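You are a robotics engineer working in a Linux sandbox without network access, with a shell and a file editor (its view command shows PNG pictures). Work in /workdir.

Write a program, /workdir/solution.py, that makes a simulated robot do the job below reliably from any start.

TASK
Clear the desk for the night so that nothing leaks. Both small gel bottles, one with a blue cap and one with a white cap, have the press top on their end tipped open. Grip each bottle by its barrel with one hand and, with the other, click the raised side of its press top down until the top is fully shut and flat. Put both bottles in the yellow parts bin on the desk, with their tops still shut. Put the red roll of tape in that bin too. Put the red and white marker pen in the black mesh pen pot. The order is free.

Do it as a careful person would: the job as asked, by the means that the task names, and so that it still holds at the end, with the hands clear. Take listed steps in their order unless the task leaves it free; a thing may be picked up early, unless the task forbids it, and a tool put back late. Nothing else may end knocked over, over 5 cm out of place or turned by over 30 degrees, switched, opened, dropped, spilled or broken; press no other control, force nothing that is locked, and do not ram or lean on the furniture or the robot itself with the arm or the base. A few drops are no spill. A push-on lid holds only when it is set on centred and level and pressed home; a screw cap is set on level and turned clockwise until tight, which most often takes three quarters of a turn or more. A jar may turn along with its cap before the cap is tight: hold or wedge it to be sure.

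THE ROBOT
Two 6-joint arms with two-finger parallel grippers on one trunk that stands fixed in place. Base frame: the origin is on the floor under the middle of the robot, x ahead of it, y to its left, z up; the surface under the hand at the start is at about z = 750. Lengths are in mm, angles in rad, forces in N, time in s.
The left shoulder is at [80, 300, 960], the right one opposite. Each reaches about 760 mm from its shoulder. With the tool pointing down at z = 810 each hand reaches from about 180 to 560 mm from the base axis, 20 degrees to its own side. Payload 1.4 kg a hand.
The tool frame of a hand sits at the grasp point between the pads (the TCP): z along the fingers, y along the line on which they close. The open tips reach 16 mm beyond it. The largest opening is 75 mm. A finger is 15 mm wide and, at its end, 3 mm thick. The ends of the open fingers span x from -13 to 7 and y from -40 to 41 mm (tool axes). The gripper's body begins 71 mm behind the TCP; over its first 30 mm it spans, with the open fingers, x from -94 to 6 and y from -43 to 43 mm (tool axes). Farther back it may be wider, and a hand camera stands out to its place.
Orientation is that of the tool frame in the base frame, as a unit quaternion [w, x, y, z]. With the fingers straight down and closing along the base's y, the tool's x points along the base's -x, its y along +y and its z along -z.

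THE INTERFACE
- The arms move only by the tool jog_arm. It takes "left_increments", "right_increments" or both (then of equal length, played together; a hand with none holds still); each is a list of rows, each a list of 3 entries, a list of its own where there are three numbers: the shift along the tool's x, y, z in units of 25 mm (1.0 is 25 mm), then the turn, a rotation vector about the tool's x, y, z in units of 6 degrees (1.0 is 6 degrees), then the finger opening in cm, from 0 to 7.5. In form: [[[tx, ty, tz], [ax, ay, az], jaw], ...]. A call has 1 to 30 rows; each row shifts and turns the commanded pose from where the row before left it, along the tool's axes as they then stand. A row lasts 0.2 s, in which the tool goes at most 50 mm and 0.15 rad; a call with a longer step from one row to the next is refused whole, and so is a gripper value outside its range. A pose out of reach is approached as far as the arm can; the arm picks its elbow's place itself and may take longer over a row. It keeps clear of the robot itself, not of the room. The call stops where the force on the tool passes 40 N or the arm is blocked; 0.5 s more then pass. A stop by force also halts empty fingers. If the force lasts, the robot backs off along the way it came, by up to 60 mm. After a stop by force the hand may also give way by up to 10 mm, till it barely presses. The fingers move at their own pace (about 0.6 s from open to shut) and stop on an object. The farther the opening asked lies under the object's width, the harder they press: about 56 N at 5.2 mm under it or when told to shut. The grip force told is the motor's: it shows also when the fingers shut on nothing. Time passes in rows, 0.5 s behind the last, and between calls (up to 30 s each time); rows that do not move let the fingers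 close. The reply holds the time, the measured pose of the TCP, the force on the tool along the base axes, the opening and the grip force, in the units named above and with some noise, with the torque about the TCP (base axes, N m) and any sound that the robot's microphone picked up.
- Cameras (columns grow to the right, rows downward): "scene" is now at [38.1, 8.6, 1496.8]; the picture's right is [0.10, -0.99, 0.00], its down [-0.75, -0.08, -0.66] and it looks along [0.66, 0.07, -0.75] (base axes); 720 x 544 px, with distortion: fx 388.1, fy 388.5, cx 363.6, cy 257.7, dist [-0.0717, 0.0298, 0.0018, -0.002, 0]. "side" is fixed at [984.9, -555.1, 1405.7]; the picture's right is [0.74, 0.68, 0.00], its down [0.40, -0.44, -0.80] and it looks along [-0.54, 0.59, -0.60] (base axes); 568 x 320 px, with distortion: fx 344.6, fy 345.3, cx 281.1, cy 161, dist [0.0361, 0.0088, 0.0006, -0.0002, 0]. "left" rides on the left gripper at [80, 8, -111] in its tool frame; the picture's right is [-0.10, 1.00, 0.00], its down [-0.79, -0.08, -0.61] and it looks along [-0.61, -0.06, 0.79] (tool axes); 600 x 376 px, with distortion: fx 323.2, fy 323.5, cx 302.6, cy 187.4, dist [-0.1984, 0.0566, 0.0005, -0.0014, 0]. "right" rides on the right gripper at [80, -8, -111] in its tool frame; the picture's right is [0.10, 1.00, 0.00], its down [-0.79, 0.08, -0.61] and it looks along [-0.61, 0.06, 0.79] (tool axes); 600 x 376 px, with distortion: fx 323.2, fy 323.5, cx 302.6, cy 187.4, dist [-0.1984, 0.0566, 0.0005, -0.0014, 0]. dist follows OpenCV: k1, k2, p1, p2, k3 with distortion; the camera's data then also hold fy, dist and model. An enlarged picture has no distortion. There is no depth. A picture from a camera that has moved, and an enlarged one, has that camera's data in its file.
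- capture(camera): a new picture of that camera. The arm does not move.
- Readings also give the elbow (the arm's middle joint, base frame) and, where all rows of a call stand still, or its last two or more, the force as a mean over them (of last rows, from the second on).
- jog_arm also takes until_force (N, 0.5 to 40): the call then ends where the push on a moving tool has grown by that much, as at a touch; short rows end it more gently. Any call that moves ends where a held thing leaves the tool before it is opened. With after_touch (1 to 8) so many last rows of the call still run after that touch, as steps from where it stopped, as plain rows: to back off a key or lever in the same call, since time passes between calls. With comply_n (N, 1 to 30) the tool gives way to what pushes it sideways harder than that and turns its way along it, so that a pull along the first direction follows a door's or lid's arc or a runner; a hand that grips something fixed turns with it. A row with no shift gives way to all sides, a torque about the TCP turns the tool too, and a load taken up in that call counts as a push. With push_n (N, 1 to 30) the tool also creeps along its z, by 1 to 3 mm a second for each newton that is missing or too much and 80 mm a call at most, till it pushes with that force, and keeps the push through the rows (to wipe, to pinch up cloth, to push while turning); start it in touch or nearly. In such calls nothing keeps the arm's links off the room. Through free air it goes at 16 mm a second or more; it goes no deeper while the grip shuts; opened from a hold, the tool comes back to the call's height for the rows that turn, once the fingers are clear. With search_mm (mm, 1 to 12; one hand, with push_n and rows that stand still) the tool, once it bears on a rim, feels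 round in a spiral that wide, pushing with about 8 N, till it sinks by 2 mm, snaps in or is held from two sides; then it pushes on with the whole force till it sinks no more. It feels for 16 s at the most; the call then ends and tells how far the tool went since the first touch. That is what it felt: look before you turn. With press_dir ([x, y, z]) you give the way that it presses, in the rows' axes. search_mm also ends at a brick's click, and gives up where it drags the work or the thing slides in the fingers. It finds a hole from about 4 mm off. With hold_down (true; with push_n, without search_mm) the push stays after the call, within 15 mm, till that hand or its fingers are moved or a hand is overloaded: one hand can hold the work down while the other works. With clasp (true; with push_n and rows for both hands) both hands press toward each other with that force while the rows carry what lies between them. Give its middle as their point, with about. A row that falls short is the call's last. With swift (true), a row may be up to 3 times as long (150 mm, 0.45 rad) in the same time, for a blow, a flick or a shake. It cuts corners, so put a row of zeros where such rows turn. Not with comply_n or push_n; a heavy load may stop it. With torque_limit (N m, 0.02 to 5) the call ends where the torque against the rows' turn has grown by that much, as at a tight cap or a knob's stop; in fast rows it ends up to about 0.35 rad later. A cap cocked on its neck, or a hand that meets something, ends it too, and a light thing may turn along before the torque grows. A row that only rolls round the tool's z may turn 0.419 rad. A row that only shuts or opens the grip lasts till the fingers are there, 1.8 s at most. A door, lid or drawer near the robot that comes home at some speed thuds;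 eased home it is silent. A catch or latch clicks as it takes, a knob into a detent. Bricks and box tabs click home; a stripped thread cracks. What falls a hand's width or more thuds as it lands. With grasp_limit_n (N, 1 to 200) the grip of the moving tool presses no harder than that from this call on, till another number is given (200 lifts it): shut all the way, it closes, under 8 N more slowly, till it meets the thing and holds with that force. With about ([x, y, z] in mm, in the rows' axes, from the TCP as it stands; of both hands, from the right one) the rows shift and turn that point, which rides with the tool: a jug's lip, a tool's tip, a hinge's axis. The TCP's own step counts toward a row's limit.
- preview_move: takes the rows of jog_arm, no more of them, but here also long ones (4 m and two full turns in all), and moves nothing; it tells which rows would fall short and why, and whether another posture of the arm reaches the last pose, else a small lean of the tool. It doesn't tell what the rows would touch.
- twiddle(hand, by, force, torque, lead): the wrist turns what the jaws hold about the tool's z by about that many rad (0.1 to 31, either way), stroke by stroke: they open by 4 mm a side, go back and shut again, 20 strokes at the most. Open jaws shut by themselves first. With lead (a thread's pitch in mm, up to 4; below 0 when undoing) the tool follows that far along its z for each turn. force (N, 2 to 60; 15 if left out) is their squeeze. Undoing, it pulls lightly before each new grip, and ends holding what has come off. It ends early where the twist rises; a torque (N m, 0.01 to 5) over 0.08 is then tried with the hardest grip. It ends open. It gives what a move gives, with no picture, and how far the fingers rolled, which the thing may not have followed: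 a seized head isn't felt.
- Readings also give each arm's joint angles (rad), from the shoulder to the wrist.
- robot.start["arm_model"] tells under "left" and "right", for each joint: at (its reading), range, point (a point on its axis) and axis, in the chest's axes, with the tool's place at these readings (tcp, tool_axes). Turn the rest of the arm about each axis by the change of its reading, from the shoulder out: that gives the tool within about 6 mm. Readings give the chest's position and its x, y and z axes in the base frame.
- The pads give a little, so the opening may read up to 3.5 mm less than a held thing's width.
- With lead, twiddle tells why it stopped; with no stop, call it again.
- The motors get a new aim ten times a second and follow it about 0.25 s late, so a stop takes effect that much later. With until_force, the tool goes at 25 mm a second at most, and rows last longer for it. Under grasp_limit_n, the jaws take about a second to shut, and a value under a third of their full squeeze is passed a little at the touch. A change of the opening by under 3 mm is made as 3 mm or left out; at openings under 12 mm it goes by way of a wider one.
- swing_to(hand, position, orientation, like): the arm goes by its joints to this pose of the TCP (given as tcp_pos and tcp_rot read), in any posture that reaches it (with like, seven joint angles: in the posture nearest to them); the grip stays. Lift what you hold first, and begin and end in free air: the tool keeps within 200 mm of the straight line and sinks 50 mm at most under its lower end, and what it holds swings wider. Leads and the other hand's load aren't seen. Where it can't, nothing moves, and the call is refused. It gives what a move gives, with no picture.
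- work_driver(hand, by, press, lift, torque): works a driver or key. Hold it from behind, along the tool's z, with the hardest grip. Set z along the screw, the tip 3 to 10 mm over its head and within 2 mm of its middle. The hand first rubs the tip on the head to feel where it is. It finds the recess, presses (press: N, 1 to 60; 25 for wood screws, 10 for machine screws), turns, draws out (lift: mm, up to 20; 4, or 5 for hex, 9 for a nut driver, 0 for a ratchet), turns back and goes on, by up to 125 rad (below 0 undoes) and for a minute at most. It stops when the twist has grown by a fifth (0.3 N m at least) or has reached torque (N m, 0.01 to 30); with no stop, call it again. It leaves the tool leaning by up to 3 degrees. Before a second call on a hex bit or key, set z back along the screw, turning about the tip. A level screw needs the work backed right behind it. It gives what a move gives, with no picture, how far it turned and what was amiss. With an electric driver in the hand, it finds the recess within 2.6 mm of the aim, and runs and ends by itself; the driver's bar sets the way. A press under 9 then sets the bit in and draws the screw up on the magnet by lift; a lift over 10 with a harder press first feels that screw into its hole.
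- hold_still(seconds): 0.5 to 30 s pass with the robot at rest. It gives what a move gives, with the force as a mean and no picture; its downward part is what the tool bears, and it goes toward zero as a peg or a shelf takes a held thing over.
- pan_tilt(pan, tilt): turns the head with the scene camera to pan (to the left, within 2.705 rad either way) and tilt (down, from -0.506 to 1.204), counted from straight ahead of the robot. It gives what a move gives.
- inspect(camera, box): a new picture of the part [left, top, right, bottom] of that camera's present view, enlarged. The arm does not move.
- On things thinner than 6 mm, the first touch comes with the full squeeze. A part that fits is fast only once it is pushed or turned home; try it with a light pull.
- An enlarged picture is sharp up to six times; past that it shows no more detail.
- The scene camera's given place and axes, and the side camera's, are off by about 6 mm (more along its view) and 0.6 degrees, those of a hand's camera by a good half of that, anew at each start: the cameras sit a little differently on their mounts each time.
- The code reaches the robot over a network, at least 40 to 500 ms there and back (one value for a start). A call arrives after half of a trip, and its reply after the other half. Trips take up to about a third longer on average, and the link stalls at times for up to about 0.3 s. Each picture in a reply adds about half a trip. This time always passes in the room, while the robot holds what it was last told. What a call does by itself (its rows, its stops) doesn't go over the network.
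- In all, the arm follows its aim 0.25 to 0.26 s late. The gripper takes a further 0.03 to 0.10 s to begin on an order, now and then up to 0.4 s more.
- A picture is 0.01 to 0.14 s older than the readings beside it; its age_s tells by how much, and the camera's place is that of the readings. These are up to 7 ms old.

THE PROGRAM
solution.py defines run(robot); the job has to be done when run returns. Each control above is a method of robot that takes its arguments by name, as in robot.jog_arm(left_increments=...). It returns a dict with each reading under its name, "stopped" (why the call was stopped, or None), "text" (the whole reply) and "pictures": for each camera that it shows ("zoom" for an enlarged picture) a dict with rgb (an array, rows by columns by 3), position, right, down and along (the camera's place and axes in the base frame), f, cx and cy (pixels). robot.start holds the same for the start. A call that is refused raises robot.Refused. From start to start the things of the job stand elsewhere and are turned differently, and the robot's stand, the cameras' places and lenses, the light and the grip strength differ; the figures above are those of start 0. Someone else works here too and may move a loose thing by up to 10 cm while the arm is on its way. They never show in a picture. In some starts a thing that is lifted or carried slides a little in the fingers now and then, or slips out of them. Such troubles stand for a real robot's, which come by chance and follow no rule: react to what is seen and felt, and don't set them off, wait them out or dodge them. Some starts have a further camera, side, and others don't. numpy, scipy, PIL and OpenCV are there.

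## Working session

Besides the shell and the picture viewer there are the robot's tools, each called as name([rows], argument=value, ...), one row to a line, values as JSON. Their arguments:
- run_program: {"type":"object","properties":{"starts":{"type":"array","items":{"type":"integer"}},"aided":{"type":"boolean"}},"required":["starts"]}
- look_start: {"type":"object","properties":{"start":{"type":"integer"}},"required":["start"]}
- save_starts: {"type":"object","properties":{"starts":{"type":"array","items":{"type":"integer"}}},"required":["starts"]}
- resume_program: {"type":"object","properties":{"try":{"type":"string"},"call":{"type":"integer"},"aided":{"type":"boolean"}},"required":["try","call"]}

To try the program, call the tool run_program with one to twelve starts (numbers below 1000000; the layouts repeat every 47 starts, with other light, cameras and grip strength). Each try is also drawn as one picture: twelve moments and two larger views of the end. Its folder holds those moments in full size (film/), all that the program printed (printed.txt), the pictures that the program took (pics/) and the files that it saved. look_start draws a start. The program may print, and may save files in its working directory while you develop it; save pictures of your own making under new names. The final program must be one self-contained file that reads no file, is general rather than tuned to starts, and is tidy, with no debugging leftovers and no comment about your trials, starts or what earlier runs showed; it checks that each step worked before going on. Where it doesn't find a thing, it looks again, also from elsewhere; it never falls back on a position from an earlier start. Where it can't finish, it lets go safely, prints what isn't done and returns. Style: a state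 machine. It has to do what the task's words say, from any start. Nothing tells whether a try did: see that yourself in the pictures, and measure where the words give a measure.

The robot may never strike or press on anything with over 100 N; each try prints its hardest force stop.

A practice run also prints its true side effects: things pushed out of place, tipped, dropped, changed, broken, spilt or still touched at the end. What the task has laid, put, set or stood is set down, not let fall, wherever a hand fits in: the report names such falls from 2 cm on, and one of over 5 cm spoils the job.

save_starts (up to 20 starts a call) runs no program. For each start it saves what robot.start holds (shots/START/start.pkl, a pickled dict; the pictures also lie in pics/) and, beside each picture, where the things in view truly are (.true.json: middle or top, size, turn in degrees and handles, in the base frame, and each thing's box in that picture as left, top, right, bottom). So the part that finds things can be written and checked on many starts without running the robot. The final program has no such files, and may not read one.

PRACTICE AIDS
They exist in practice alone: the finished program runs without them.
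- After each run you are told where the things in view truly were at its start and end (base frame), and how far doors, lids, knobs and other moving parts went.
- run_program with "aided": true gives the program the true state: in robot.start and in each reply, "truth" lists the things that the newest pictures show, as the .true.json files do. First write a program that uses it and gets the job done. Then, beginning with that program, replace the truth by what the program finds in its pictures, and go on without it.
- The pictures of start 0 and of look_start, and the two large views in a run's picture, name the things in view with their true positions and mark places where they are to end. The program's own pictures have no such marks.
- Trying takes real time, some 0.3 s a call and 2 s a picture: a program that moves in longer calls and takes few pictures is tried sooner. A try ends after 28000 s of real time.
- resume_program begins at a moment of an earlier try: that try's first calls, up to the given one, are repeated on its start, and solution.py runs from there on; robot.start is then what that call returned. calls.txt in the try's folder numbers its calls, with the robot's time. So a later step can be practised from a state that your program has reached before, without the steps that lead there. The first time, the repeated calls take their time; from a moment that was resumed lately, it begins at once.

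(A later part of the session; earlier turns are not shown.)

```bash
cd /workdir && wc -l src/*.py && cat mk.sh
```

```text
   173 src/a_kin.py
   200 src/b_arm.py
   123 src/c_shapes.py
   294 src/d_vision.py
   367 src/e_world.py
   468 src/f_plan.py
   251 src/g_job.py
   403 src/h_run.py
  2279 total
#!/bin/bash
# mk.sh [final]: build solution.py (with dev hook unless 'final'); keep a copy in builds/
cd /workdir; mkdir -p builds
if [ "$1" = final ]; then cat src/*.py > solution.py; else cat src/*.py dev/hook.py > solution.py; fi
n=$(ls builds | wc -l); cp solution.py builds/$n.py; python3 -m py_compile solution.py && echo built builds/$n.py
```

```bash
cd /workdir && cat src/a_kin.py src/b_arm.py
```

```text
import copy
import math
from collections import defaultdict, namedtuple
from contextlib import contextmanager, suppress
from itertools import combinations

import cv2
import numpy as np
from scipy.linalg import block_diag
from scipy.ndimage import map_coordinates
from scipy.spatial import cKDTree
from scipy.spatial.distance import cdist
from scipy.spatial.transform import Rotation
from scipy.special import ndtri

DESK = 750.0
UP = np.array([0.0, 0.0, 1.0])


class Trouble(Exception):
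    """A step did not work out; the state machine decides what to do next."""


# ---------------------------------------------------------------- geometry

def unit(v):
    v = np.asarray(v, float)
    return v / (np.linalg.norm(v, axis=-1, keepdims=True) + 1e-12)


def wrap(angle):
    return (angle + np.pi) % (2 * np.pi) - np.pi


def frame(position=(0, 0, 0), rotation=np.eye(3)):
    """4x4 pose(s) from position(s) and rotation matrices."""
    position, rotation = np.asarray(position, float), np.asarray(rotation, float)
    pose = np.zeros(np.broadcast_shapes(position.shape[:-1], rotation.shape[:-2]) + (4, 4))
    pose[..., :3, :3], pose[..., :3, 3], pose[..., 3, 3] = rotation, position, 1
    return pose


def spin(axis, angle):
    """Rotation matrices about the axis "x", "y" or "z"."""
    angle = np.asarray(angle, float)
    i, j, k = {"x": (0, 1, 2), "y": (1, 2, 0), "z": (2, 0, 1)}[axis]
    matrix = np.zeros(angle.shape + (3, 3))
    matrix[..., i, i] = 1
    matrix[..., j, j] = matrix[..., k, k] = np.cos(angle)
    matrix[..., k, j], matrix[..., j, k] = np.sin(angle), -np.sin(angle)
    return matrix


def pointing(heading, pitch, roll=0.0):
    """Tool axes: down, raised by pitch toward heading, then rolled."""
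    return spin("z", heading) @ spin("y", np.pi - np.asarray(pitch)) @ spin("z", roll)


def inverse(pose):
    back = np.swapaxes(pose[..., :3, :3], -1, -2)
    return frame(-(back @ pose[..., :3, 3:])[..., 0], back)


def carry(pose, points):
    """Points of a pose's own frame in the base frame."""
    return points @ np.swapaxes(pose[..., :3, :3], -1, -2) + pose[..., None, :3, 3]


def shifted(pose, shift):
    return frame(pose[..., :3, 3] + shift, pose[..., :3, :3])


def nudged(pose, twist):
    """The pose shifted and turned about its own origin, in base axes."""
    return frame(pose[:3, 3] + twist[:3], Rotation.from_rotvec(twist[3:]).as_matrix() @ pose[:3, :3])


def twist_between(a, b):
    return np.r_[b[:3, 3] - a[:3, 3], Rotation.from_matrix(b[:3, :3] @ a[:3, :3].T).as_rotvec()]


def distance_from(point, poses):
    return np.linalg.norm(poses[..., :2, 3] - point[:2], axis=-1)


def yaw_of(pose):
    return np.arctan2(pose[..., 1, 0], pose[..., 0, 0])


def search(cost, bounds, rng, first=12000, rounds=7, brood=10, hints=()):
    """Random search that closes in on the cheapest parameters; returns them and their cost."""
    low, high = np.array(bounds, float).T
    trials = rng.uniform(low, high, (first, len(low)))
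    trials[:1 + len(hints)] = np.clip([(low + high) / 2, *hints], low, high)
    costs = cost(trials)
    for i in range(rounds):
        best = np.argsort(costs)[:20]
        parents = np.repeat(trials[best], brood, 0)
        change = rng.normal(size=parents.shape) * (rng.random(parents.shape) < 0.5)
        children = np.clip(parents + change * (high - low) * 0.13 * 0.78 ** i, low, high)
        trials, costs = np.vstack([trials[best], children]), np.r_[costs[best], cost(children)]
    best = costs.argmin()
    return trials[best:best + 1], float(costs[best])


# -------------------------------------------------------------- kinematics

SIDE = {"left": 1.0, "right": -1.0}
UPPER_ARM, FOREARM, WRIST, HAND, HAND_OFFSET, ELBOW_BEND = 264.0, 252.3, 74.0, 166.3, 44.1, 0.24
JOINT_STOPS = np.array([[-1.7, 1.7], [-1.5, 2.03], [0.38, 3.0],
                        [-1.52, 1.52], [0.25, 2.89], [-2.04, 2.04]])
JOINT_RANGE = JOINT_STOPS + np.outer([0.05, 0.05, 0.09, 0.04, 0.05, 0.05], [1, -1])


def shoulder(side):
    return np.array([60.0, 300.0 * SIDE[side], 960.0])


def joints_for(side, pose):
    """Joint angles for tool pose(s); out of reach, the elbow comes out overstretched."""
    s = SIDE[side]
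    x, y, z = pose[..., :3, 0], pose[..., :3, 1], pose[..., :3, 2]
    d = pose[..., :3, 3] - HAND * z - HAND_OFFSET * x - shoulder(side)
    heading = np.arctan2(d[..., 1], d[..., 0])
    out = np.stack([np.cos(heading), np.sin(heading), 0 * heading], -1)
    across = np.cross(UP, out)
    slope = np.arctan2((z * out).sum(-1), z[..., 2])
    slope = np.where(slope < -1.0, slope + 2 * np.pi, slope)
    r = np.hypot(d[..., 0], d[..., 1]) - 20 - WRIST * np.sin(slope)
    h = d[..., 2] - WRIST * np.cos(slope)
    stretch = (r * r + h * h - UPPER_ARM ** 2 - FOREARM ** 2) / (2 * UPPER_ARM * FOREARM)
    bend = np.arccos(np.clip(stretch, -1, 1)) - 2 * np.maximum(stretch - 1, 0)
    lift = np.arctan2(r, h) - np.arctan2(FOREARM * np.sin(bend), UPPER_ARM + FOREARM * np.cos(bend))
    below = out * np.cos(slope)[..., None] - UP * np.sin(slope)[..., None]
    return np.stack([-s * heading, lift, bend + ELBOW_BEND, slope - lift - bend - ELBOW_BEND,
                     np.pi / 2 + s * np.arcsin(np.clip((z * across).sum(-1), -1, 1)),
                     s * np.arctan2((y * below).sum(-1), (x * below).sum(-1))], -1)


def skeleton(side, q):
    """Tool pose(s), and shoulder, elbow, wrist, hand pivot and wrist motor."""
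    s = SIDE[side]
    q = np.moveaxis(np.asarray(q, float), -1, 0)[..., None]
    out = np.concatenate([np.cos(q[0]), -s * np.sin(q[0]), 0 * q[0]], -1)

    def way(angle):
        return out * np.sin(angle) + UP * np.cos(angle)

    top = shoulder(side) + 20 * out
    elbow = top + UPPER_ARM * way(q[1])
    wrist = elbow + FOREARM * way(q[1] + q[2] - ELBOW_BEND)
    slope = q[1] + q[2] + q[3]
    pivot = wrist + WRIST * way(slope)
    z = way(slope) * np.sin(q[4]) - s * np.cross(UP, out) * np.cos(q[4])
    below = way(slope + np.pi / 2)
    x = below * np.cos(q[5]) - s * np.cross(z, below) * np.sin(q[5])
    pose = frame(pivot + HAND * z + HAND_OFFSET * x, np.stack([x, np.cross(z, x), z], -1))
    return pose, np.stack([top, elbow, wrist, pivot, pivot - 55 * below], -2)


def tool_pose(side, q):
    return skeleton(side, q)[0]


def jacobian(side, q):
    here = tool_pose(side, q)
    return np.stack([twist_between(here, there) for there in tool_pose(side, q + 1e-5 * np.eye(6))], 1) / 1e-5


def joint_room(q):
    """How far the joints are inside their working range (negative: outside)."""
    return np.minimum(q - JOINT_RANGE[:, 0], JOINT_RANGE[:, 1] - q).min(-1)


# --------------------------------------------------------------- arm motion

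WIDEST_JAW = 75.0
TRAIL = np.array([0.003, 0.013, 0.004, 0.004, 0.0045, 0.003])
DEAD_BAND = 0.0015
STIFFNESS = np.array([80.0, 80.0, 80.0, 10.0, 10.0, 10.0]) * 1000
PRESS_STEP, PRESS_FORCE, MOST_PRESS_FORCE = 2.5, 8.0, 12.0


class Arm:
    """One arm, steered in true joint angles: the readings plus their estimated errors.

    Each joint trails its aim by its friction, so the aim leads by a trail that is learnt for each direction.
    """

    def __init__(self, robot, side, errors):
        self.robot, self.side, self.errors = robot, side, errors
        self.other = self.load = None
        self.jaw, self.clicks = WIDEST_JAW, 0
        self.note(robot.start)
        self.aim = self.first_read = self.read
        self.trail = np.array([TRAIL, -TRAIL])
        self.lens = View(robot.start["pictures"][side], side)
        self.mount = inverse(self.pose) @ self.lens.read

    # ---- where it is

    def note(self, reply):
        self.read = np.delete(np.array(reply[self.side + "_joint angles"], float), 2)
        self.width, self.force = reply[self.side + "_grip_width"], reply[self.side + "_force"]

    def base_shift(self, errors):
        """The shift that goes with the joints' errors, as the tool's place is read about right at the start."""
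        true, read = tool_pose(self.side, np.array([self.first_read + errors[:6], self.first_read]))
        return read[:3, 3] - true[:3, 3] + errors[6:9]

    @property
    def offsets(self):
        return self.errors[:6]

    @property
    def q(self):
        return self.read + self.offsets

    @property
    def pose(self):
        return self.pose_at(self.q)

    def pose_at(self, q):
        return shifted(tool_pose(self.side, q), self.base_shift(self.errors))

    def joints_for(self, pose):
        return joints_for(self.side, shifted(pose, -self.base_shift(self.errors)))

    def balls(self, q, jaw):
        return arm_balls(self.side, q, jaw) + [*self.base_shift(self.errors), 0]

    def room(self, q):
        return joint_room(q - self.offsets)

    def miss(self, goal):
        span = twist_between(self.pose, goal)
        return max(np.linalg.norm(span[:3]), 80 * np.linalg.norm(span[3:]))

    # ---- calls to the robot

    def call(self, control, **arguments):
        """Call the robot and take its readings; returns why the arm fell short, if it did."""
        reply = control(**arguments)
        self.note(reply)
        self.other.note(reply)
        self.clicks += "click" in reply["text"]
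        return reply["stopped"] or ("out of reach" if "out of reach" in reply["text"] else None)

    def swing(self, aim):
        pose = tool_pose(self.side, aim)
        x, y, z, w = Rotation.from_matrix(pose[:3, :3]).as_quat().tolist()
        stop = self.call(self.robot.swing_to, hand=self.side, position=pose[:3, 3].tolist(),
                         orientation=[w, x, y, z], like=np.insert(aim, 2, 0).tolist())
        self.aim = aim
        return stop

    def relax(self):
        """Aim at where the arm is, so that it pushes on nothing and rows start from a known pose."""
        self.aim = np.clip(self.read, *JOINT_STOPS.T)
        with suppress(self.robot.Refused):
            self.swing(self.aim)

    def check(self, stop):
        if stop:
            self.relax()
            raise Trouble(f"the {self.side} arm was stopped: {stop}")

    def rows(self, aims):
        """jog_arm rows through the aims."""
        rows = []
        for last, aim in zip([self.aim, *aims], aims):
            for count in range(1, 200):
                poses = tool_pose(self.side, np.linspace(last, aim, count + 1))
                moves = inverse(poses[:-1]) @ poses[1:]
                shifts, turns = moves[:, :3, 3], Rotation.from_matrix(moves[:, :3, :3]).as_rotvec()
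                if np.linalg.norm(shifts, axis=1).max() < 48 and np.linalg.norm(turns, axis=1).max() < 0.145:
                    break
            rows += [[(shift / 25).tolist(), (np.degrees(turn) / 6).tolist(), self.jaw / 10]
                     for shift, turn in zip(shifts, turns)]
        return rows

    def jog(self, aims):
        rows = self.rows(aims)
        for i in range(0, len(rows), 30):
            self.check(self.call(self.robot.jog_arm, **{self.side + "_increments": rows[i:i + 30]}))
        self.aim = aims[-1]

    def fingers(self, opening, squeeze=200.0):
        """Open or shut the fingers; a call that ends early is repeated."""
        self.jaw = min(opening, WIDEST_JAW)
        rows = {self.side + "_increments": self.rows([self.aim] * 2)}
        for _ in range(3):
            if not self.call(self.robot.jog_arm, grasp_limit_n=squeeze, **rows):
                break

    # ---- moves

    def drag(self, q):
        """The shoulder's friction grows with the reach."""
        reach = np.linalg.norm(tool_pose(self.side, q)[:2, 3] - shoulder(self.side)[:2])
        return np.array([1, 0.5 + reach / 750, 1, 1, 1, 1])

    def lead(self, path):
        """Aims that make the joints follow a path."""
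        aims, aim, last = [], self.aim, self.q
        for q in path:
            moving = np.abs(q - last) > DEAD_BAND
            aim = np.where(moving, q - self.offsets + np.where(q > last, *self.trail) * self.drag(q), aim)
            last = np.where(moving, q, last)
            aims.append(np.clip(aim, *JOINT_STOPS.T))
        return aims

    def step(self, q, free=True):
        """A short, exact move; in free air it also shows how far the joints trail."""
        need, aim = q - self.q, self.lead([q])[0]
        try:
            self.check(self.swing(aim))
        except self.robot.Refused:
            self.jog([aim])
        lag = (self.aim - self.read) / self.drag(q)
        for trail, way in zip(self.trail, (1, -1)):
            trail += 0.5 * free * (way * need > DEAD_BAND) * (way * np.clip(way * lag, -TRAIL, 3 * TRAIL) - trail)

    def follow(self, path):
        """A long move along a joint path."""
        self.jog(self.lead(path))
        self.step(path[-1], free=False)

    def line(self, goals, stride):
        """Joint path of straight moves of the tool through one pose or several."""
        poses = [self.pose]
        for goal in np.reshape(goals, (-1, 4, 4)):
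            start = poses[-1]
            span = twist_between(start, goal)
            count = 1 + int(max(np.linalg.norm(span[:3]), 300 * np.linalg.norm(span[3:])) / stride)
            poses += [nudged(start, span * (i + 1) / count) for i in range(count)]
        return self.joints_for(np.array(poses[1:]))

    def glide(self, goal, within=np.inf, stride=30.0, free=True):
        """Go straight to a pose in steps and close in on it, but only once where the hand may touch something."""
        for q in self.line(goal, stride):
            self.step(q, free)
        for _ in range(3 if free else 1):
            if self.miss(goal) > within:
                self.step(self.joints_for(goal), free)
        return self.miss(goal)

    def bend(self, q):
        """By how much the aim must lead postures for the tool to push down with one newton."""
        here, there = (tool_pose(self.side, q[..., None, :] + step * np.eye(6))[..., 2, 3] for step in (0, 1e-5))
        return (here - there) / 1e-5 / STIFFNESS

    def press(self, goal):
        """Lower the tool onto a pose and push on, harder and harder; tells whether something clicked.

        The height by which the tool stays behind becomes a load on the joints that pushes straight down.
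        """
        clicks, level, aside, force = self.clicks, self.pose[2, 3], np.zeros(2), 0.0
        with suppress(self.robot.Refused):
            while self.clicks == clicks and force < MOST_PRESS_FORCE and self.pose[2, 3] > goal[2, 3] - 10:
                here = self.pose[:3, 3]
                level = min(level, here[2]) - PRESS_STEP - max(here[2] - level, 0) / 4
                aside = np.clip(aside + 0.3 * (goal[:2, 3] - here[:2]), -4, 4)
                q = self.joints_for(frame([*(goal[:2, 3] + aside), here[2] - PRESS_STEP], goal[:3, :3]))
                bend = self.bend(q)
                force = (here[2] - level - PRESS_STEP) / (bend ** 2 @ STIFFNESS)
                need = q - self.q + force * bend
                trail = np.where(need > 0, *self.trail) * self.drag(q) * np.tanh(np.abs(need) / DEAD_BAND)
                if self.swing(np.clip(q - self.offsets + trail + force * bend, *JOINT_STOPS.T)):
                    break
        clicked = self.clicks > clicks
        self.relax()
        return clicked
```

```bash
cd /workdir && cat src/c_shapes.py src/d_vision.py
```

```text
# ------------------------------------------------------ shapes and clearance

BOTTLE_HALF_HEIGHT, CAP_TOP, CAP_RADIUS = 44.5, 57.0, 11.5
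FINGER_PROFILE = ((16, -5, 3), (8, -12, 4.5), (0, -18, 6.5), (-10, -25, 10), (-20, -34, 14),
                  (-33, -55, 25), (-46, -94, 36), (-58, -94, 36))


def hand_balls(side, jaw):
    """The hand as balls (x, y, z, radius) in the tool frame."""
    balls = []
    for z, edge, thick in FINGER_PROFILE:
        for s in (1, -1):
            if z > -15:
                balls += [(x, s * (jaw / 2 + thick), z, 0) for x in np.linspace(7, edge, 2 + (z < 5))]
                balls += [(x, s * jaw / 2, z, 0) for x in (7, edge)]
            else:
                r = thick / 2
                balls += [(x, s * (jaw / 2 + r), z, r) for x in np.linspace(10 - r, edge + r - 3, 4)]
    balls += [(x, y, -70, 15) for x in np.linspace(-82, -6, 5) for y in (-33, -11, 11, 33)]
    balls += [(-44, 0, z, 33) for z in (-100, -125, -150)]
    balls += [(x, 8 * SIDE[side], -116, 9) for x in range(-4, 70, 12)] + [(86, 8 * SIDE[side], -116, 20)]
    return np.array(balls, float)


def moved_balls(pose, balls):
    points = carry(pose, balls[:, :3])
    return np.concatenate([points, np.broadcast_to(balls[:, 3:], points.shape[:-1] + (1,))], -1)


def arm_balls(side, q, jaw):
    """The whole arm as balls in the base frame."""
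    pose, joints = skeleton(side, q)
    top, elbow, wrist, pivot, motor = np.moveaxis(joints, -2, 0)
    centres = [top + (elbow - top) * t for t in (0, 0.25, 0.5, 0.75, 1)]
    centres += [elbow + (wrist - elbow) * t for t in (0.2, 0.4, 0.6, 0.8, 1)] + [pivot, motor]
    centres = np.stack(centres, -2)
    radii = np.broadcast_to(np.array([50.0] * 5 + [42.0] * 5 + [40.0, 38.0])[:, None], centres.shape[:-1] + (1,))
    return np.concatenate([moved_balls(pose, hand_balls(side, jaw)), np.concatenate([centres, radii], -1)], -2)


def gap_between(balls, others):
    """Least distance from each set of balls to the matching set of others."""
    a, b = balls[..., :3] - others[..., :1, :3], others[..., :3] - others[..., :1, :3]
    square = (a * a).sum(-1)[..., None] + (b * b).sum(-1)[..., None, :] - 2 * a @ np.swapaxes(b, -1, -2)
    return (np.sqrt(np.maximum(square, 0)) - balls[..., 3:] - others[..., None, :, 3]).min((-1, -2))


def prism_distance(points, prism):
    """Signed distance to an upright prism with rounded corners, hollow if it has a wall."""
    x, y, half_x, half_y, corner, low, high, wall = prism
    dx, dy = np.abs(points[:, 0] - x) - half_x + corner, np.abs(points[:, 1] - y) - half_y + corner
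    flat = np.hypot(np.maximum(dx, 0), np.maximum(dy, 0)) + np.minimum(np.maximum(dx, dy), 0) - corner
    if wall:
        flat = np.abs(flat + wall / 2) - wall / 2
    tall = np.maximum(low - points[:, 2], points[:, 2] - high)
    return np.hypot(np.maximum(flat, 0), np.maximum(tall, 0)) + np.minimum(np.maximum(flat, tall), 0)


def ring_of_balls(radius, z, size, count):
    return [(radius * math.cos(a), radius * math.sin(a), z, size) for a in np.arange(count) * 2 * np.pi / count]


TRUNK = [(-100, 0, 270, 440, 0, 0, 858, 0), (60, 300, 56, 56, 56, 0, 1000, 0), (60, -300, 56, 56, 56, 0, 1000, 0)]
PRISMS = {
    "bottle": [(0, 0, 19, 12.5, 10, -44.5, 31, 0), (0, 0, 11.5, 11.5, 11.5, 31, 60, 0)],
    "tape": [(0, 0, 31, 31, 31, -9.5, 9.5, 15)],
    "marker": [(0, 0, 67.5, 9.5, 4, -9, 10, 0)],
    "pot": [(0, 0, 40, 40, 40, -49, 49, 3)],
    "bin": [(71.5, 0, 3.5, 117.5, 0, -62.5, 62.5, 0), (-71.5, 0, 3.5, 117.5, 0, -62.5, 62.5, 0),
            (0, 114.5, 75, 3, 0, -62.5, 62.5, 0), (0, 110, 75, 7.5, 0, 52, 62.5, 0),
            (0, -114.5, 75, 3, 0, -62.5, 5, 0)],
}
SOLIDS = {**PRISMS, "pot": [(0, 0, 40, 40, 40, -49, 49, 0)], "bin": [(0, 0, 75, 117.5, 0, -62.5, 62.5, 0)]}
BALLS = {kind: np.array(balls, float) for kind, balls in {
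    "bottle": [(x, 0, z, 12.5) for x in (-7, 7) for z in (-32, -15, 2, 19)] + [(0, 0, 46, 12)],
    "tape": ring_of_balls(22, 0, 9.5, 14),
    "marker": [(x, 0, 0, 9) for x in np.linspace(-58.5, 58.5, 12)],
    "pot": ring_of_balls(25, -34, 15, 8) + ring_of_balls(25, 34, 15, 8),
    "bin": [(x, y, z, 12) for z in (-50.5, 0, 50.5) for x in np.linspace(-64, 64, 7)
            for y in np.linspace(-107, 107, 11) if abs(x) > 63 or abs(y) > 106],
}.items()}
REST_HEIGHT = {"bottle": 44.5, "tape": 9.5, "marker": 9.0, "pot": 49.0, "bin": 62.5}
LYING_HEIGHT = 12.5
CONTAINER_FLOOR = DESK + 4.0
CLUTTER_HEIGHT = 55.0
MAP_CORNER, MAP_CELL, MAP_CELLS = np.array([100.0, -600.0]), 4.0, (240, 320)
ROOMY = 30.0


def trunk_gap(balls):
    """Clearance of each ball of a flat list from the robot's base plate and the columns on it."""
    gap = np.full(len(balls), ROOMY)
    near = np.flatnonzero(balls[:, 0] - balls[:, 3] < 220)
    gap[near] = np.min([prism_distance(balls[near], prism) for prism in TRUNK], 0) - balls[near, 3]
    return np.where(balls[:, 3] < 45, gap, ROOMY)


def map_cells(points):
    cells = np.rint((points[..., :2] - MAP_CORNER) / MAP_CELL).astype(int)
    return np.clip(cells[..., 0], 0, MAP_CELLS[0] - 1), np.clip(cells[..., 1], 0, MAP_CELLS[1] - 1)


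def map_points():
    return np.concatenate([MAP_CORNER + MAP_CELL * np.moveaxis(np.indices(MAP_CELLS), 0, -1),
                           np.full(MAP_CELLS + (1,), DESK)], -1)


def map_distance(cells):
    """For each marked cell of a map, the distance to the nearest unmarked one."""
    return np.minimum(cv2.distanceTransform(cells, cv2.DIST_L2, 5), 1000) * MAP_CELL


def distance_to(prisms, pose, balls):
    """Distance of each ball of a flat list to a thing; exact up to ROOMY."""
    reach = max(math.hypot(abs(p[0]) + p[2], abs(p[1]) + p[3], max(-p[5], p[6])) for p in prisms)
    offset = balls[:, :3] - pose[:3, 3]
    near = np.flatnonzero(np.einsum("ij,ij->i", offset, offset) < (reach + ROOMY + balls[:, 3]) ** 2)
    local = offset[near] @ pose[:3, :3]
    distance = np.full(len(balls), ROOMY)
    distance[near] = np.min([prism_distance(local, p) for p in prisms], 0) - balls[near, 3]
    return distance


# ------------------------------------------------------------------- vision

WOOD_TINT = np.array([1.31, 1.0, 0.67])


def ramp(x, zero, one):
    return np.clip((x - zero) / (one - zero), 0, 1)


class View:
    """A picture with its lens, the camera pose as read, and soft colour maps."""

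    def __init__(self, picture, camera, joints=None):
        self.camera, self.joints = camera, joints
        self.rgb = cv2.GaussianBlur(picture["rgb"].astype(np.float32) / 255, (0, 0), 0.8) + 0.004
        axes = np.stack([picture["right"], picture["down"], picture["along"]], 1)
        self.read = frame(picture["position"], Rotation.from_matrix(axes).as_matrix())
        self.pose = self.read
        self.focal = np.array([picture["f"], picture.get("fy", picture["f"])])
        self.centre = np.array([picture["cx"], picture["cy"]])
        self.distortion = picture.get("dist")
        self.size = np.array(self.rgb.shape[1::-1])
        self.open = np.ones(self.rgb.shape[:2], np.float32)
        self.channels = self.colours = self.slopes = None

    def wood_tints(self, points):
        """The colours, relative to their green, of those points of the desk that show its wood."""
        pixels = self.project(points)
        colours = self.sample(self.rgb, pixels[self.shows(pixels) & (self.depth(points) > 50)], 0)
        tints = colours / colours[:, 1:2]
        return tints[(np.abs(np.log(tints / WOOD_TINT)) < 0.25).all(1) & (colours[:, 1] > 0.15)]

    def sort_colours(self, wood_tint):
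        """Undo the colour cast by which the wood has this tint, and map the colours of the things."""
        smooth = self.rgb * (WOOD_TINT / wood_tint).astype(np.float32)
        red, green, blue = self.channels = cv2.split(smooth)
        hsv = cv2.cvtColor(smooth, cv2.COLOR_RGB2HSV)
        hue, sat, val = (hsv[..., 0] + 60) % 360 - 60, hsv[..., 1], hsv[..., 2]
        wood = ramp(hue, 10, 17) * ramp(hue, 50, 42) * ramp(sat, 0.14, 0.24) * ramp(val, 0.08, 0.13)
        wood_red, wood_green, wood_blue = (np.average(channel, weights=wood + 1e-6) for channel in self.channels)
        greener, bluer = np.log(green / red * wood_red / wood_green), np.log(blue / green * wood_green / wood_blue)
        self.colours = {
            "wood": wood,
            "red": ramp(hue, 20, 10) * ramp(hue, -40, -25) * ramp(sat, 0.25, 0.42) * ramp(val, 0.08, 0.14),
            "yellow": ramp(sat * hue / 60, 0.34, 0.46) * ramp(hue, 33, 38) * ramp(hue, 70, 60) * ramp(val, 0.1, 0.16),
            "blue": ramp(blue / green, 0.92, 1.2) * ramp(red / blue, 1.7, 1.3) * ramp(green, 0.45, 0.3),
            "white": ramp(sat, 0.36, 0.2) * ramp(val, 0.22, 0.32),
            "dark": ramp(sat, 0.45, 0.25) * ramp(val, 0.36, 0.26),
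            "mesh": ramp(val * sat / (wood_red - wood_blue + 1e-3), 0.72, 0.22) * ramp(val, 0.42, 0.3),
            "front label": ramp(greener - 0.45 * bluer, 0.14, 0.26),
            "back label": ramp(bluer - greener, 0.03, 0.17) * ramp(greener, -0.05, 0.05),
        }

    def depth(self, points):
        return (points - self.pose[:3, 3]) @ self.pose[:3, 2]

    def project(self, points):
        d = (points - self.pose[:3, 3]) @ self.pose[:3, :3]
        z = np.maximum(d[..., 2], 1.0)
        x, y = d[..., 0] / z, d[..., 1] / z
        if self.distortion is not None:
            k1, k2, p1, p2, k3 = self.distortion
            r2 = np.minimum(x * x + y * y, 2.0)
            k = 1 + r2 * (k1 + r2 * (k2 + r2 * k3))
            x, y = x * k + 2 * p1 * x * y + p2 * (r2 + 2 * x * x), y * k + p1 * (r2 + 2 * y * y) + 2 * p2 * x * y
        return np.stack([x, y], -1) * self.focal + self.centre

    def sample(self, image, pixels, order=1):
        if order == 0:
            column, row = np.moveaxis(np.clip(pixels + 0.5, 0, self.size - 1).astype(int), -1, 0)
            return image[row, column]
        return map_coordinates(image, [pixels[..., 1], pixels[..., 0]], order=1, mode="nearest")

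    def scale(self, point):
        """Pixels to the millimetre at a point."""
        return self.focal[0] / max(self.depth(point), 50.0)

    def shows(self, pixels):
        """Which pixels lie in the picture and are not covered by the robot."""
        inside = ((pixels > 2) & (pixels < self.size - 3)).all(-1)
        return inside & (self.sample(self.open, pixels, 0) > 0.5)

    def cover(self, points):
        """Mark the outline of a convex body as covered."""
        points = points[self.depth(points) > 15]
        if len(points) > 2:
            pixels = np.clip(self.project(points), -4000, 4000).astype(np.int32)
            cv2.fillConvexPoly(self.open, cv2.convexHull(pixels), 0.0)

    def without(self, bodies):
        """A copy of the view in which these convex bodies are covered too."""
        view = copy.copy(self)
        view.open = self.open.copy()
        for points in bodies:
            view.cover(points)
        return view


def discs(*rings, count=32):
    return np.array([ball[:3] for radius, z in rings for ball in ring_of_balls(radius, z, 0, count)])


def rod(*rings):
    return discs(*rings)[:, [2, 0, 1]]


def block(xs, ys, zs):
    return np.array([[x, y, z] for x in xs for y in ys for z in zs], float)


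def corners_of(kind):
    return np.vstack([block((x - half_x, x + half_x), (y - half_y, y + half_y), (low, high))
                      for x, y, half_x, half_y, _, low, high, _ in PRISMS[kind]])


def bin_wall(bottom, top):
    return np.vstack([block(*bottom, [-62.5]), block(*top)])


def label(side, half_angle, low, high):
    """Points of a label on the oval barrel, and their outward normals."""
    _, angle, z = block([0], np.radians(np.linspace(-half_angle, half_angle, 13)), np.linspace(low, high, 8)).T
    points = np.c_[19 * np.sin(angle), 12.5 * side * np.cos(angle), z]
    return points, unit(points / [19 ** 2, 12.5 ** 2, np.inf])


def finger(sign, jaw, profile, grow=0.0):
    return np.vstack([block((6.5 + grow, edge - grow), sign * np.array([jaw / 2 - grow, jaw / 2 + thick + grow]), [z + grow])
                      for z, edge, thick in profile])


CAP = discs((CAP_RADIUS, 32), (CAP_RADIUS, CAP_TOP))
OUTLINES = {
    "blue bottle": [(CAP, "blue")],
    "white bottle": [(CAP, "white")],
    "tape": [(discs((31, -9.5), (31, 9.5)), "red")],
    "marker": [(rod((9, 20), (9, 62), (7, 67.5)), "red"), (rod((8.5, -59), (8.5, 17)), "white"),
               (rod((8.5, -67.5), (8.5, -59)), "red")],
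    "pot": [(discs((40, -49), (40, -43)), "mesh"), (discs((40, 45), (40, 49)), "mesh")],
    "bin": [(bin_wall(((66 * s, 69 * s), (-114, 114)), ((70 * s, 73 * s), (-117, 117), [62.5])), "yellow") for s in (1, -1)]
    + [(bin_wall(((-69, 69), (111, 114)), ((-73, 73), (114, 117), [62.5])), "yellow"),
       (bin_wall(((-69, 69), (-111, -114)), ((-71, 71), (-112, -115), [3])), "yellow"),
       (block((-69, 69), (-114, 114), (-62.5, -58)), "yellow")],
}
MOUTHS = {"bin": block((-68, 68), (-110, 110), (0, 62.5)), "pot": discs((38, 20), (52, 90))}
LABELS = {"front label": label(-1, 46, -32, 15), "back label": label(1, 54, -35, 18)}
FINGER_ENDS = ((14.5, -4, 1.7), (0, -16.4, 4.7), (-24, -32.4, 11))


def outline(view, parts, pose, most=90):
    """Points of the parts' outlines in their own frame, outward directions in the picture, and colours."""
    hulls = []
    for points, colour in parts:
        pixels = view.project(carry(pose, points)).astype(np.float32)
        order = cv2.convexHull(pixels, returnPoints=False)[:, 0]
        order = np.r_[order, order[0]]
        edges = np.diff(pixels[order], axis=0)
        hulls.append((points[order], pixels[order], unit(edges[:, ::-1] * [1, -1]), np.linalg.norm(edges, axis=1) + 1e-9))
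    spacing = max(sum(hull[3].sum() for hull in hulls) / (most * len(parts) ** 0.5), 2.0)
    found = []
    for i, (points, pixels, normals, lengths) in enumerate(hulls):
        ends = np.r_[0, np.cumsum(lengths)]
        way = np.arange(0, ends[-1], spacing)
        edge = np.minimum(np.searchsorted(ends, way, side="right") - 1, len(lengths) - 1)
        spots = points[edge] + np.diff(points, axis=0)[edge] * ((way - ends[edge]) / lengths[edge])[:, None]
        beyond = view.project(carry(pose, spots)) + 2 * normals[edge]
        keep = np.ones(len(spots), bool)
        for j, other in enumerate(hulls):
            if j != i and parts[j][1] == parts[i][1]:
                keep &= ((beyond[:, None] - other[1][:-1]) * other[2]).sum(-1).max(1) > 0
        found.append((spots[keep], normals[edge][keep], np.full(keep.sum(), parts[i][1])))
    return [np.concatenate(column) for column in zip(*found)]


def nearest_edges(view, pixels, normals, colours, reach):
    """Along each normal: how far off the colour ends, how clearly, and how much of it is there."""
    half = 3
    offsets = np.arange(-reach - half, reach + half + 1)
    profile = np.zeros((len(pixels), len(offsets)))
    for colour in set(colours):
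        i = colours == colour
        profile[i] = view.sample(view.colours[colour], pixels[i, None] + normals[i, None] * offsets[:, None])
    windows = np.lib.stride_tricks.sliding_window_view(profile, 2 * half + 1, axis=1)
    contrast = windows @ np.r_[np.ones(half), 0, -np.ones(half)] / half
    best = np.argmax(contrast * (1 - 0.3 * np.abs(offsets[half:-half]) / reach), 1)
    around = (best - reach)[:, None] + np.arange(-2.5, 3)
    spots = pixels[:, None] + normals[:, None] * around[..., None]
    change = sum(np.diff(view.sample(channel, spots), axis=1) ** 2 for channel in view.channels) ** 2 * [0.5, 1, 1, 1, 0.5]
    offset = best - reach + change @ np.arange(-2, 3) / (change.sum(1) + 1e-12)
    return offset, contrast[np.arange(len(best)), best], profile.mean(1)


class Fit:
    """A model's outline fitted to a picture.

    twist is the measured change from the expected pose and noise its covariance. share tells how
    much of the outline is in sight, quality how much of that lies on an edge of the right colour,
    and blended how much of it is lost against a background of the same colour.
    """

    def __init__(self, view, parts, expected, start, leeway, in_sight, slack=5.0):
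        self.pose, self.quality, self.share, self.blended = start, 0.0, 0.0, 0.0
        scale = view.scale(start[:3, 3])
        stiffness = np.linalg.inv(leeway)
        twist = twist_between(expected, start)
        for reach in np.maximum(np.array([1, 0.6, 0.35, 0.2]) * slack * scale, 2.5):
            spots, normals, colours = outline(view, parts, self.pose)
            points = carry(self.pose, spots)
            pixels = view.project(points)
            offset, contrast, amount = nearest_edges(view, pixels, normals, colours, int(reach + 0.5))
            seen = in_sight(points, pixels)
            edges = pixels + normals * offset[:, None]
            trust = np.where(seen & (contrast > 0.25) & view.shows(edges), np.minimum(contrast, 0.7) / 0.7, 0)
            self.share = seen.mean()
            self.blended = (seen & (contrast <= 0.25) & (amount > 0.6)).sum() / max(seen.sum(), 1)
            if np.count_nonzero(trust) < 8:
                return
            for _ in range(3):
                points = carry(self.pose, spots)
                pixels = view.project(points)
                error = ((edges - pixels) * normals).sum(1)
                slope = ((view.project(points[:, None] + 0.1 * np.eye(3)) - pixels[:, None]) * normals[:, None]).sum(-1) / 0.1
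                slope = np.c_[slope, np.cross(points - self.pose[:3, 3], slope)]
                weight = trust / (1 + (error / max(reach / 3, 0.6 * scale)) ** 2) * 25 / len(spots) / max(0.7, 0.3 * scale) ** 2
                information, pull = (slope.T * weight) @ slope, (slope.T * weight) @ (error + slope @ twist)
                twist = np.linalg.solve(information + stiffness, pull)
                self.pose = nudged(expected, twist)
        self.quality = ((trust > 0) & (np.abs(error) < max(1.3, 1.3 * scale))).sum() / seen.sum()
        vague = np.diag(np.repeat([1 / 200 ** 2, 1 / 2 ** 2], 3))
        self.noise = np.linalg.inv(information + vague)
        self.twist = self.noise @ (pull + vague @ twist)

    @property
    def matches(self):
        return self.share > 0.25 and self.quality > max(0.3, min(0.5, 0.75 - self.blended))

    @property
    def telling(self):
        """Whether the picture could have confirmed the model."""
        return self.share > 0.55 and (self.matches or self.quality + self.blended < 0.65)


def outline_score(view, points, across, colours):
    """For sets of outline points, how clearly their colours end there; across leads from a point to the outside."""
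    inner, outer = view.project(points - across), view.project(points + across)
    seen = view.shows(inner) & view.shows(outer)
    contrast = np.zeros(seen.shape)
    for colour in set(colours):
        i, image = colours == colour, view.colours[colour]
        contrast[:, i] = view.sample(image, inner[:, i], 0) - view.sample(image, outer[:, i], 0)
    return (contrast * seen).sum(1) / (0.8 * seen.sum(1) + 0.2 * seen.shape[1])


def sweep(view, parts_at, postures, centre, radius, step):
    """Slide a model, in each of its postures, over the desk; returns (score, pose), best first."""
    tiles = int(np.ceil(2 * radius / (140.0 if view.camera == "scene" else 70.0)))
    tile = 2 * radius / tiles
    cells = np.linspace(-tile / 2, tile / 2, int(tile / step) + 2)
    shifts = block(cells, cells, [0])
    middles = (np.arange(tiles) - (tiles - 1) / 2) * tile
    found = []
    for middle in block(centre[0] + middles, centre[1] + middles, [0]):
        best = (0.0, None)
        for pose in shifted(np.array(postures), middle):
            parts = parts_at(pose)
            keys = carry(pose, parts[0][0]).mean(0) + shifts
            pixels = view.project(keys)
            ahead = view.depth(keys) > 70
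            if not (ahead & view.shows(pixels) & (view.sample(view.colours[parts[0][1]], pixels, 0) > 0.3)).any():
                continue
            spots, normals, colours = outline(view, parts, pose, 28)
            spots, across = carry(pose, spots), 0.8 * step * normals @ view.pose[:3, :2].T
            tried = shifts[ahead]
            for some in (slice(0, None, 5), slice(None)):
                score = outline_score(view, spots[some] + tried[:, None], across[some], colours[some])
                tried = tried[np.argsort(-score)[:80]]
            if score.max() > best[0]:
                best = (score.max(), shifted(pose, tried[0]))
        if best[1] is not None:
            found.append(best)
    return sorted(found, key=lambda item: -item[0])


def label_votes(view, poses, in_sight):
    """How well the two labels show where each pose of a bottle would put them."""
    votes = np.zeros(len(poses))
    for colour, (points, normals) in LABELS.items():
        points = carry(poses, points)
        facing = (normals @ np.swapaxes(poses[:, :3, :3], 1, 2) * unit(view.pose[:3, 3] - points)).sum(-1)
        pixels = view.project(points)
        seen = in_sight(points.reshape(-1, 3), pixels.reshape(-1, 2)).reshape(facing.shape)
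        votes += (np.maximum(facing, 0) * seen * (2 * view.sample(view.colours[colour], pixels) - 1)).mean(1)
    return votes * ramp(view.scale(poses[0, :3, 3]), 0.3, 1.2)
```

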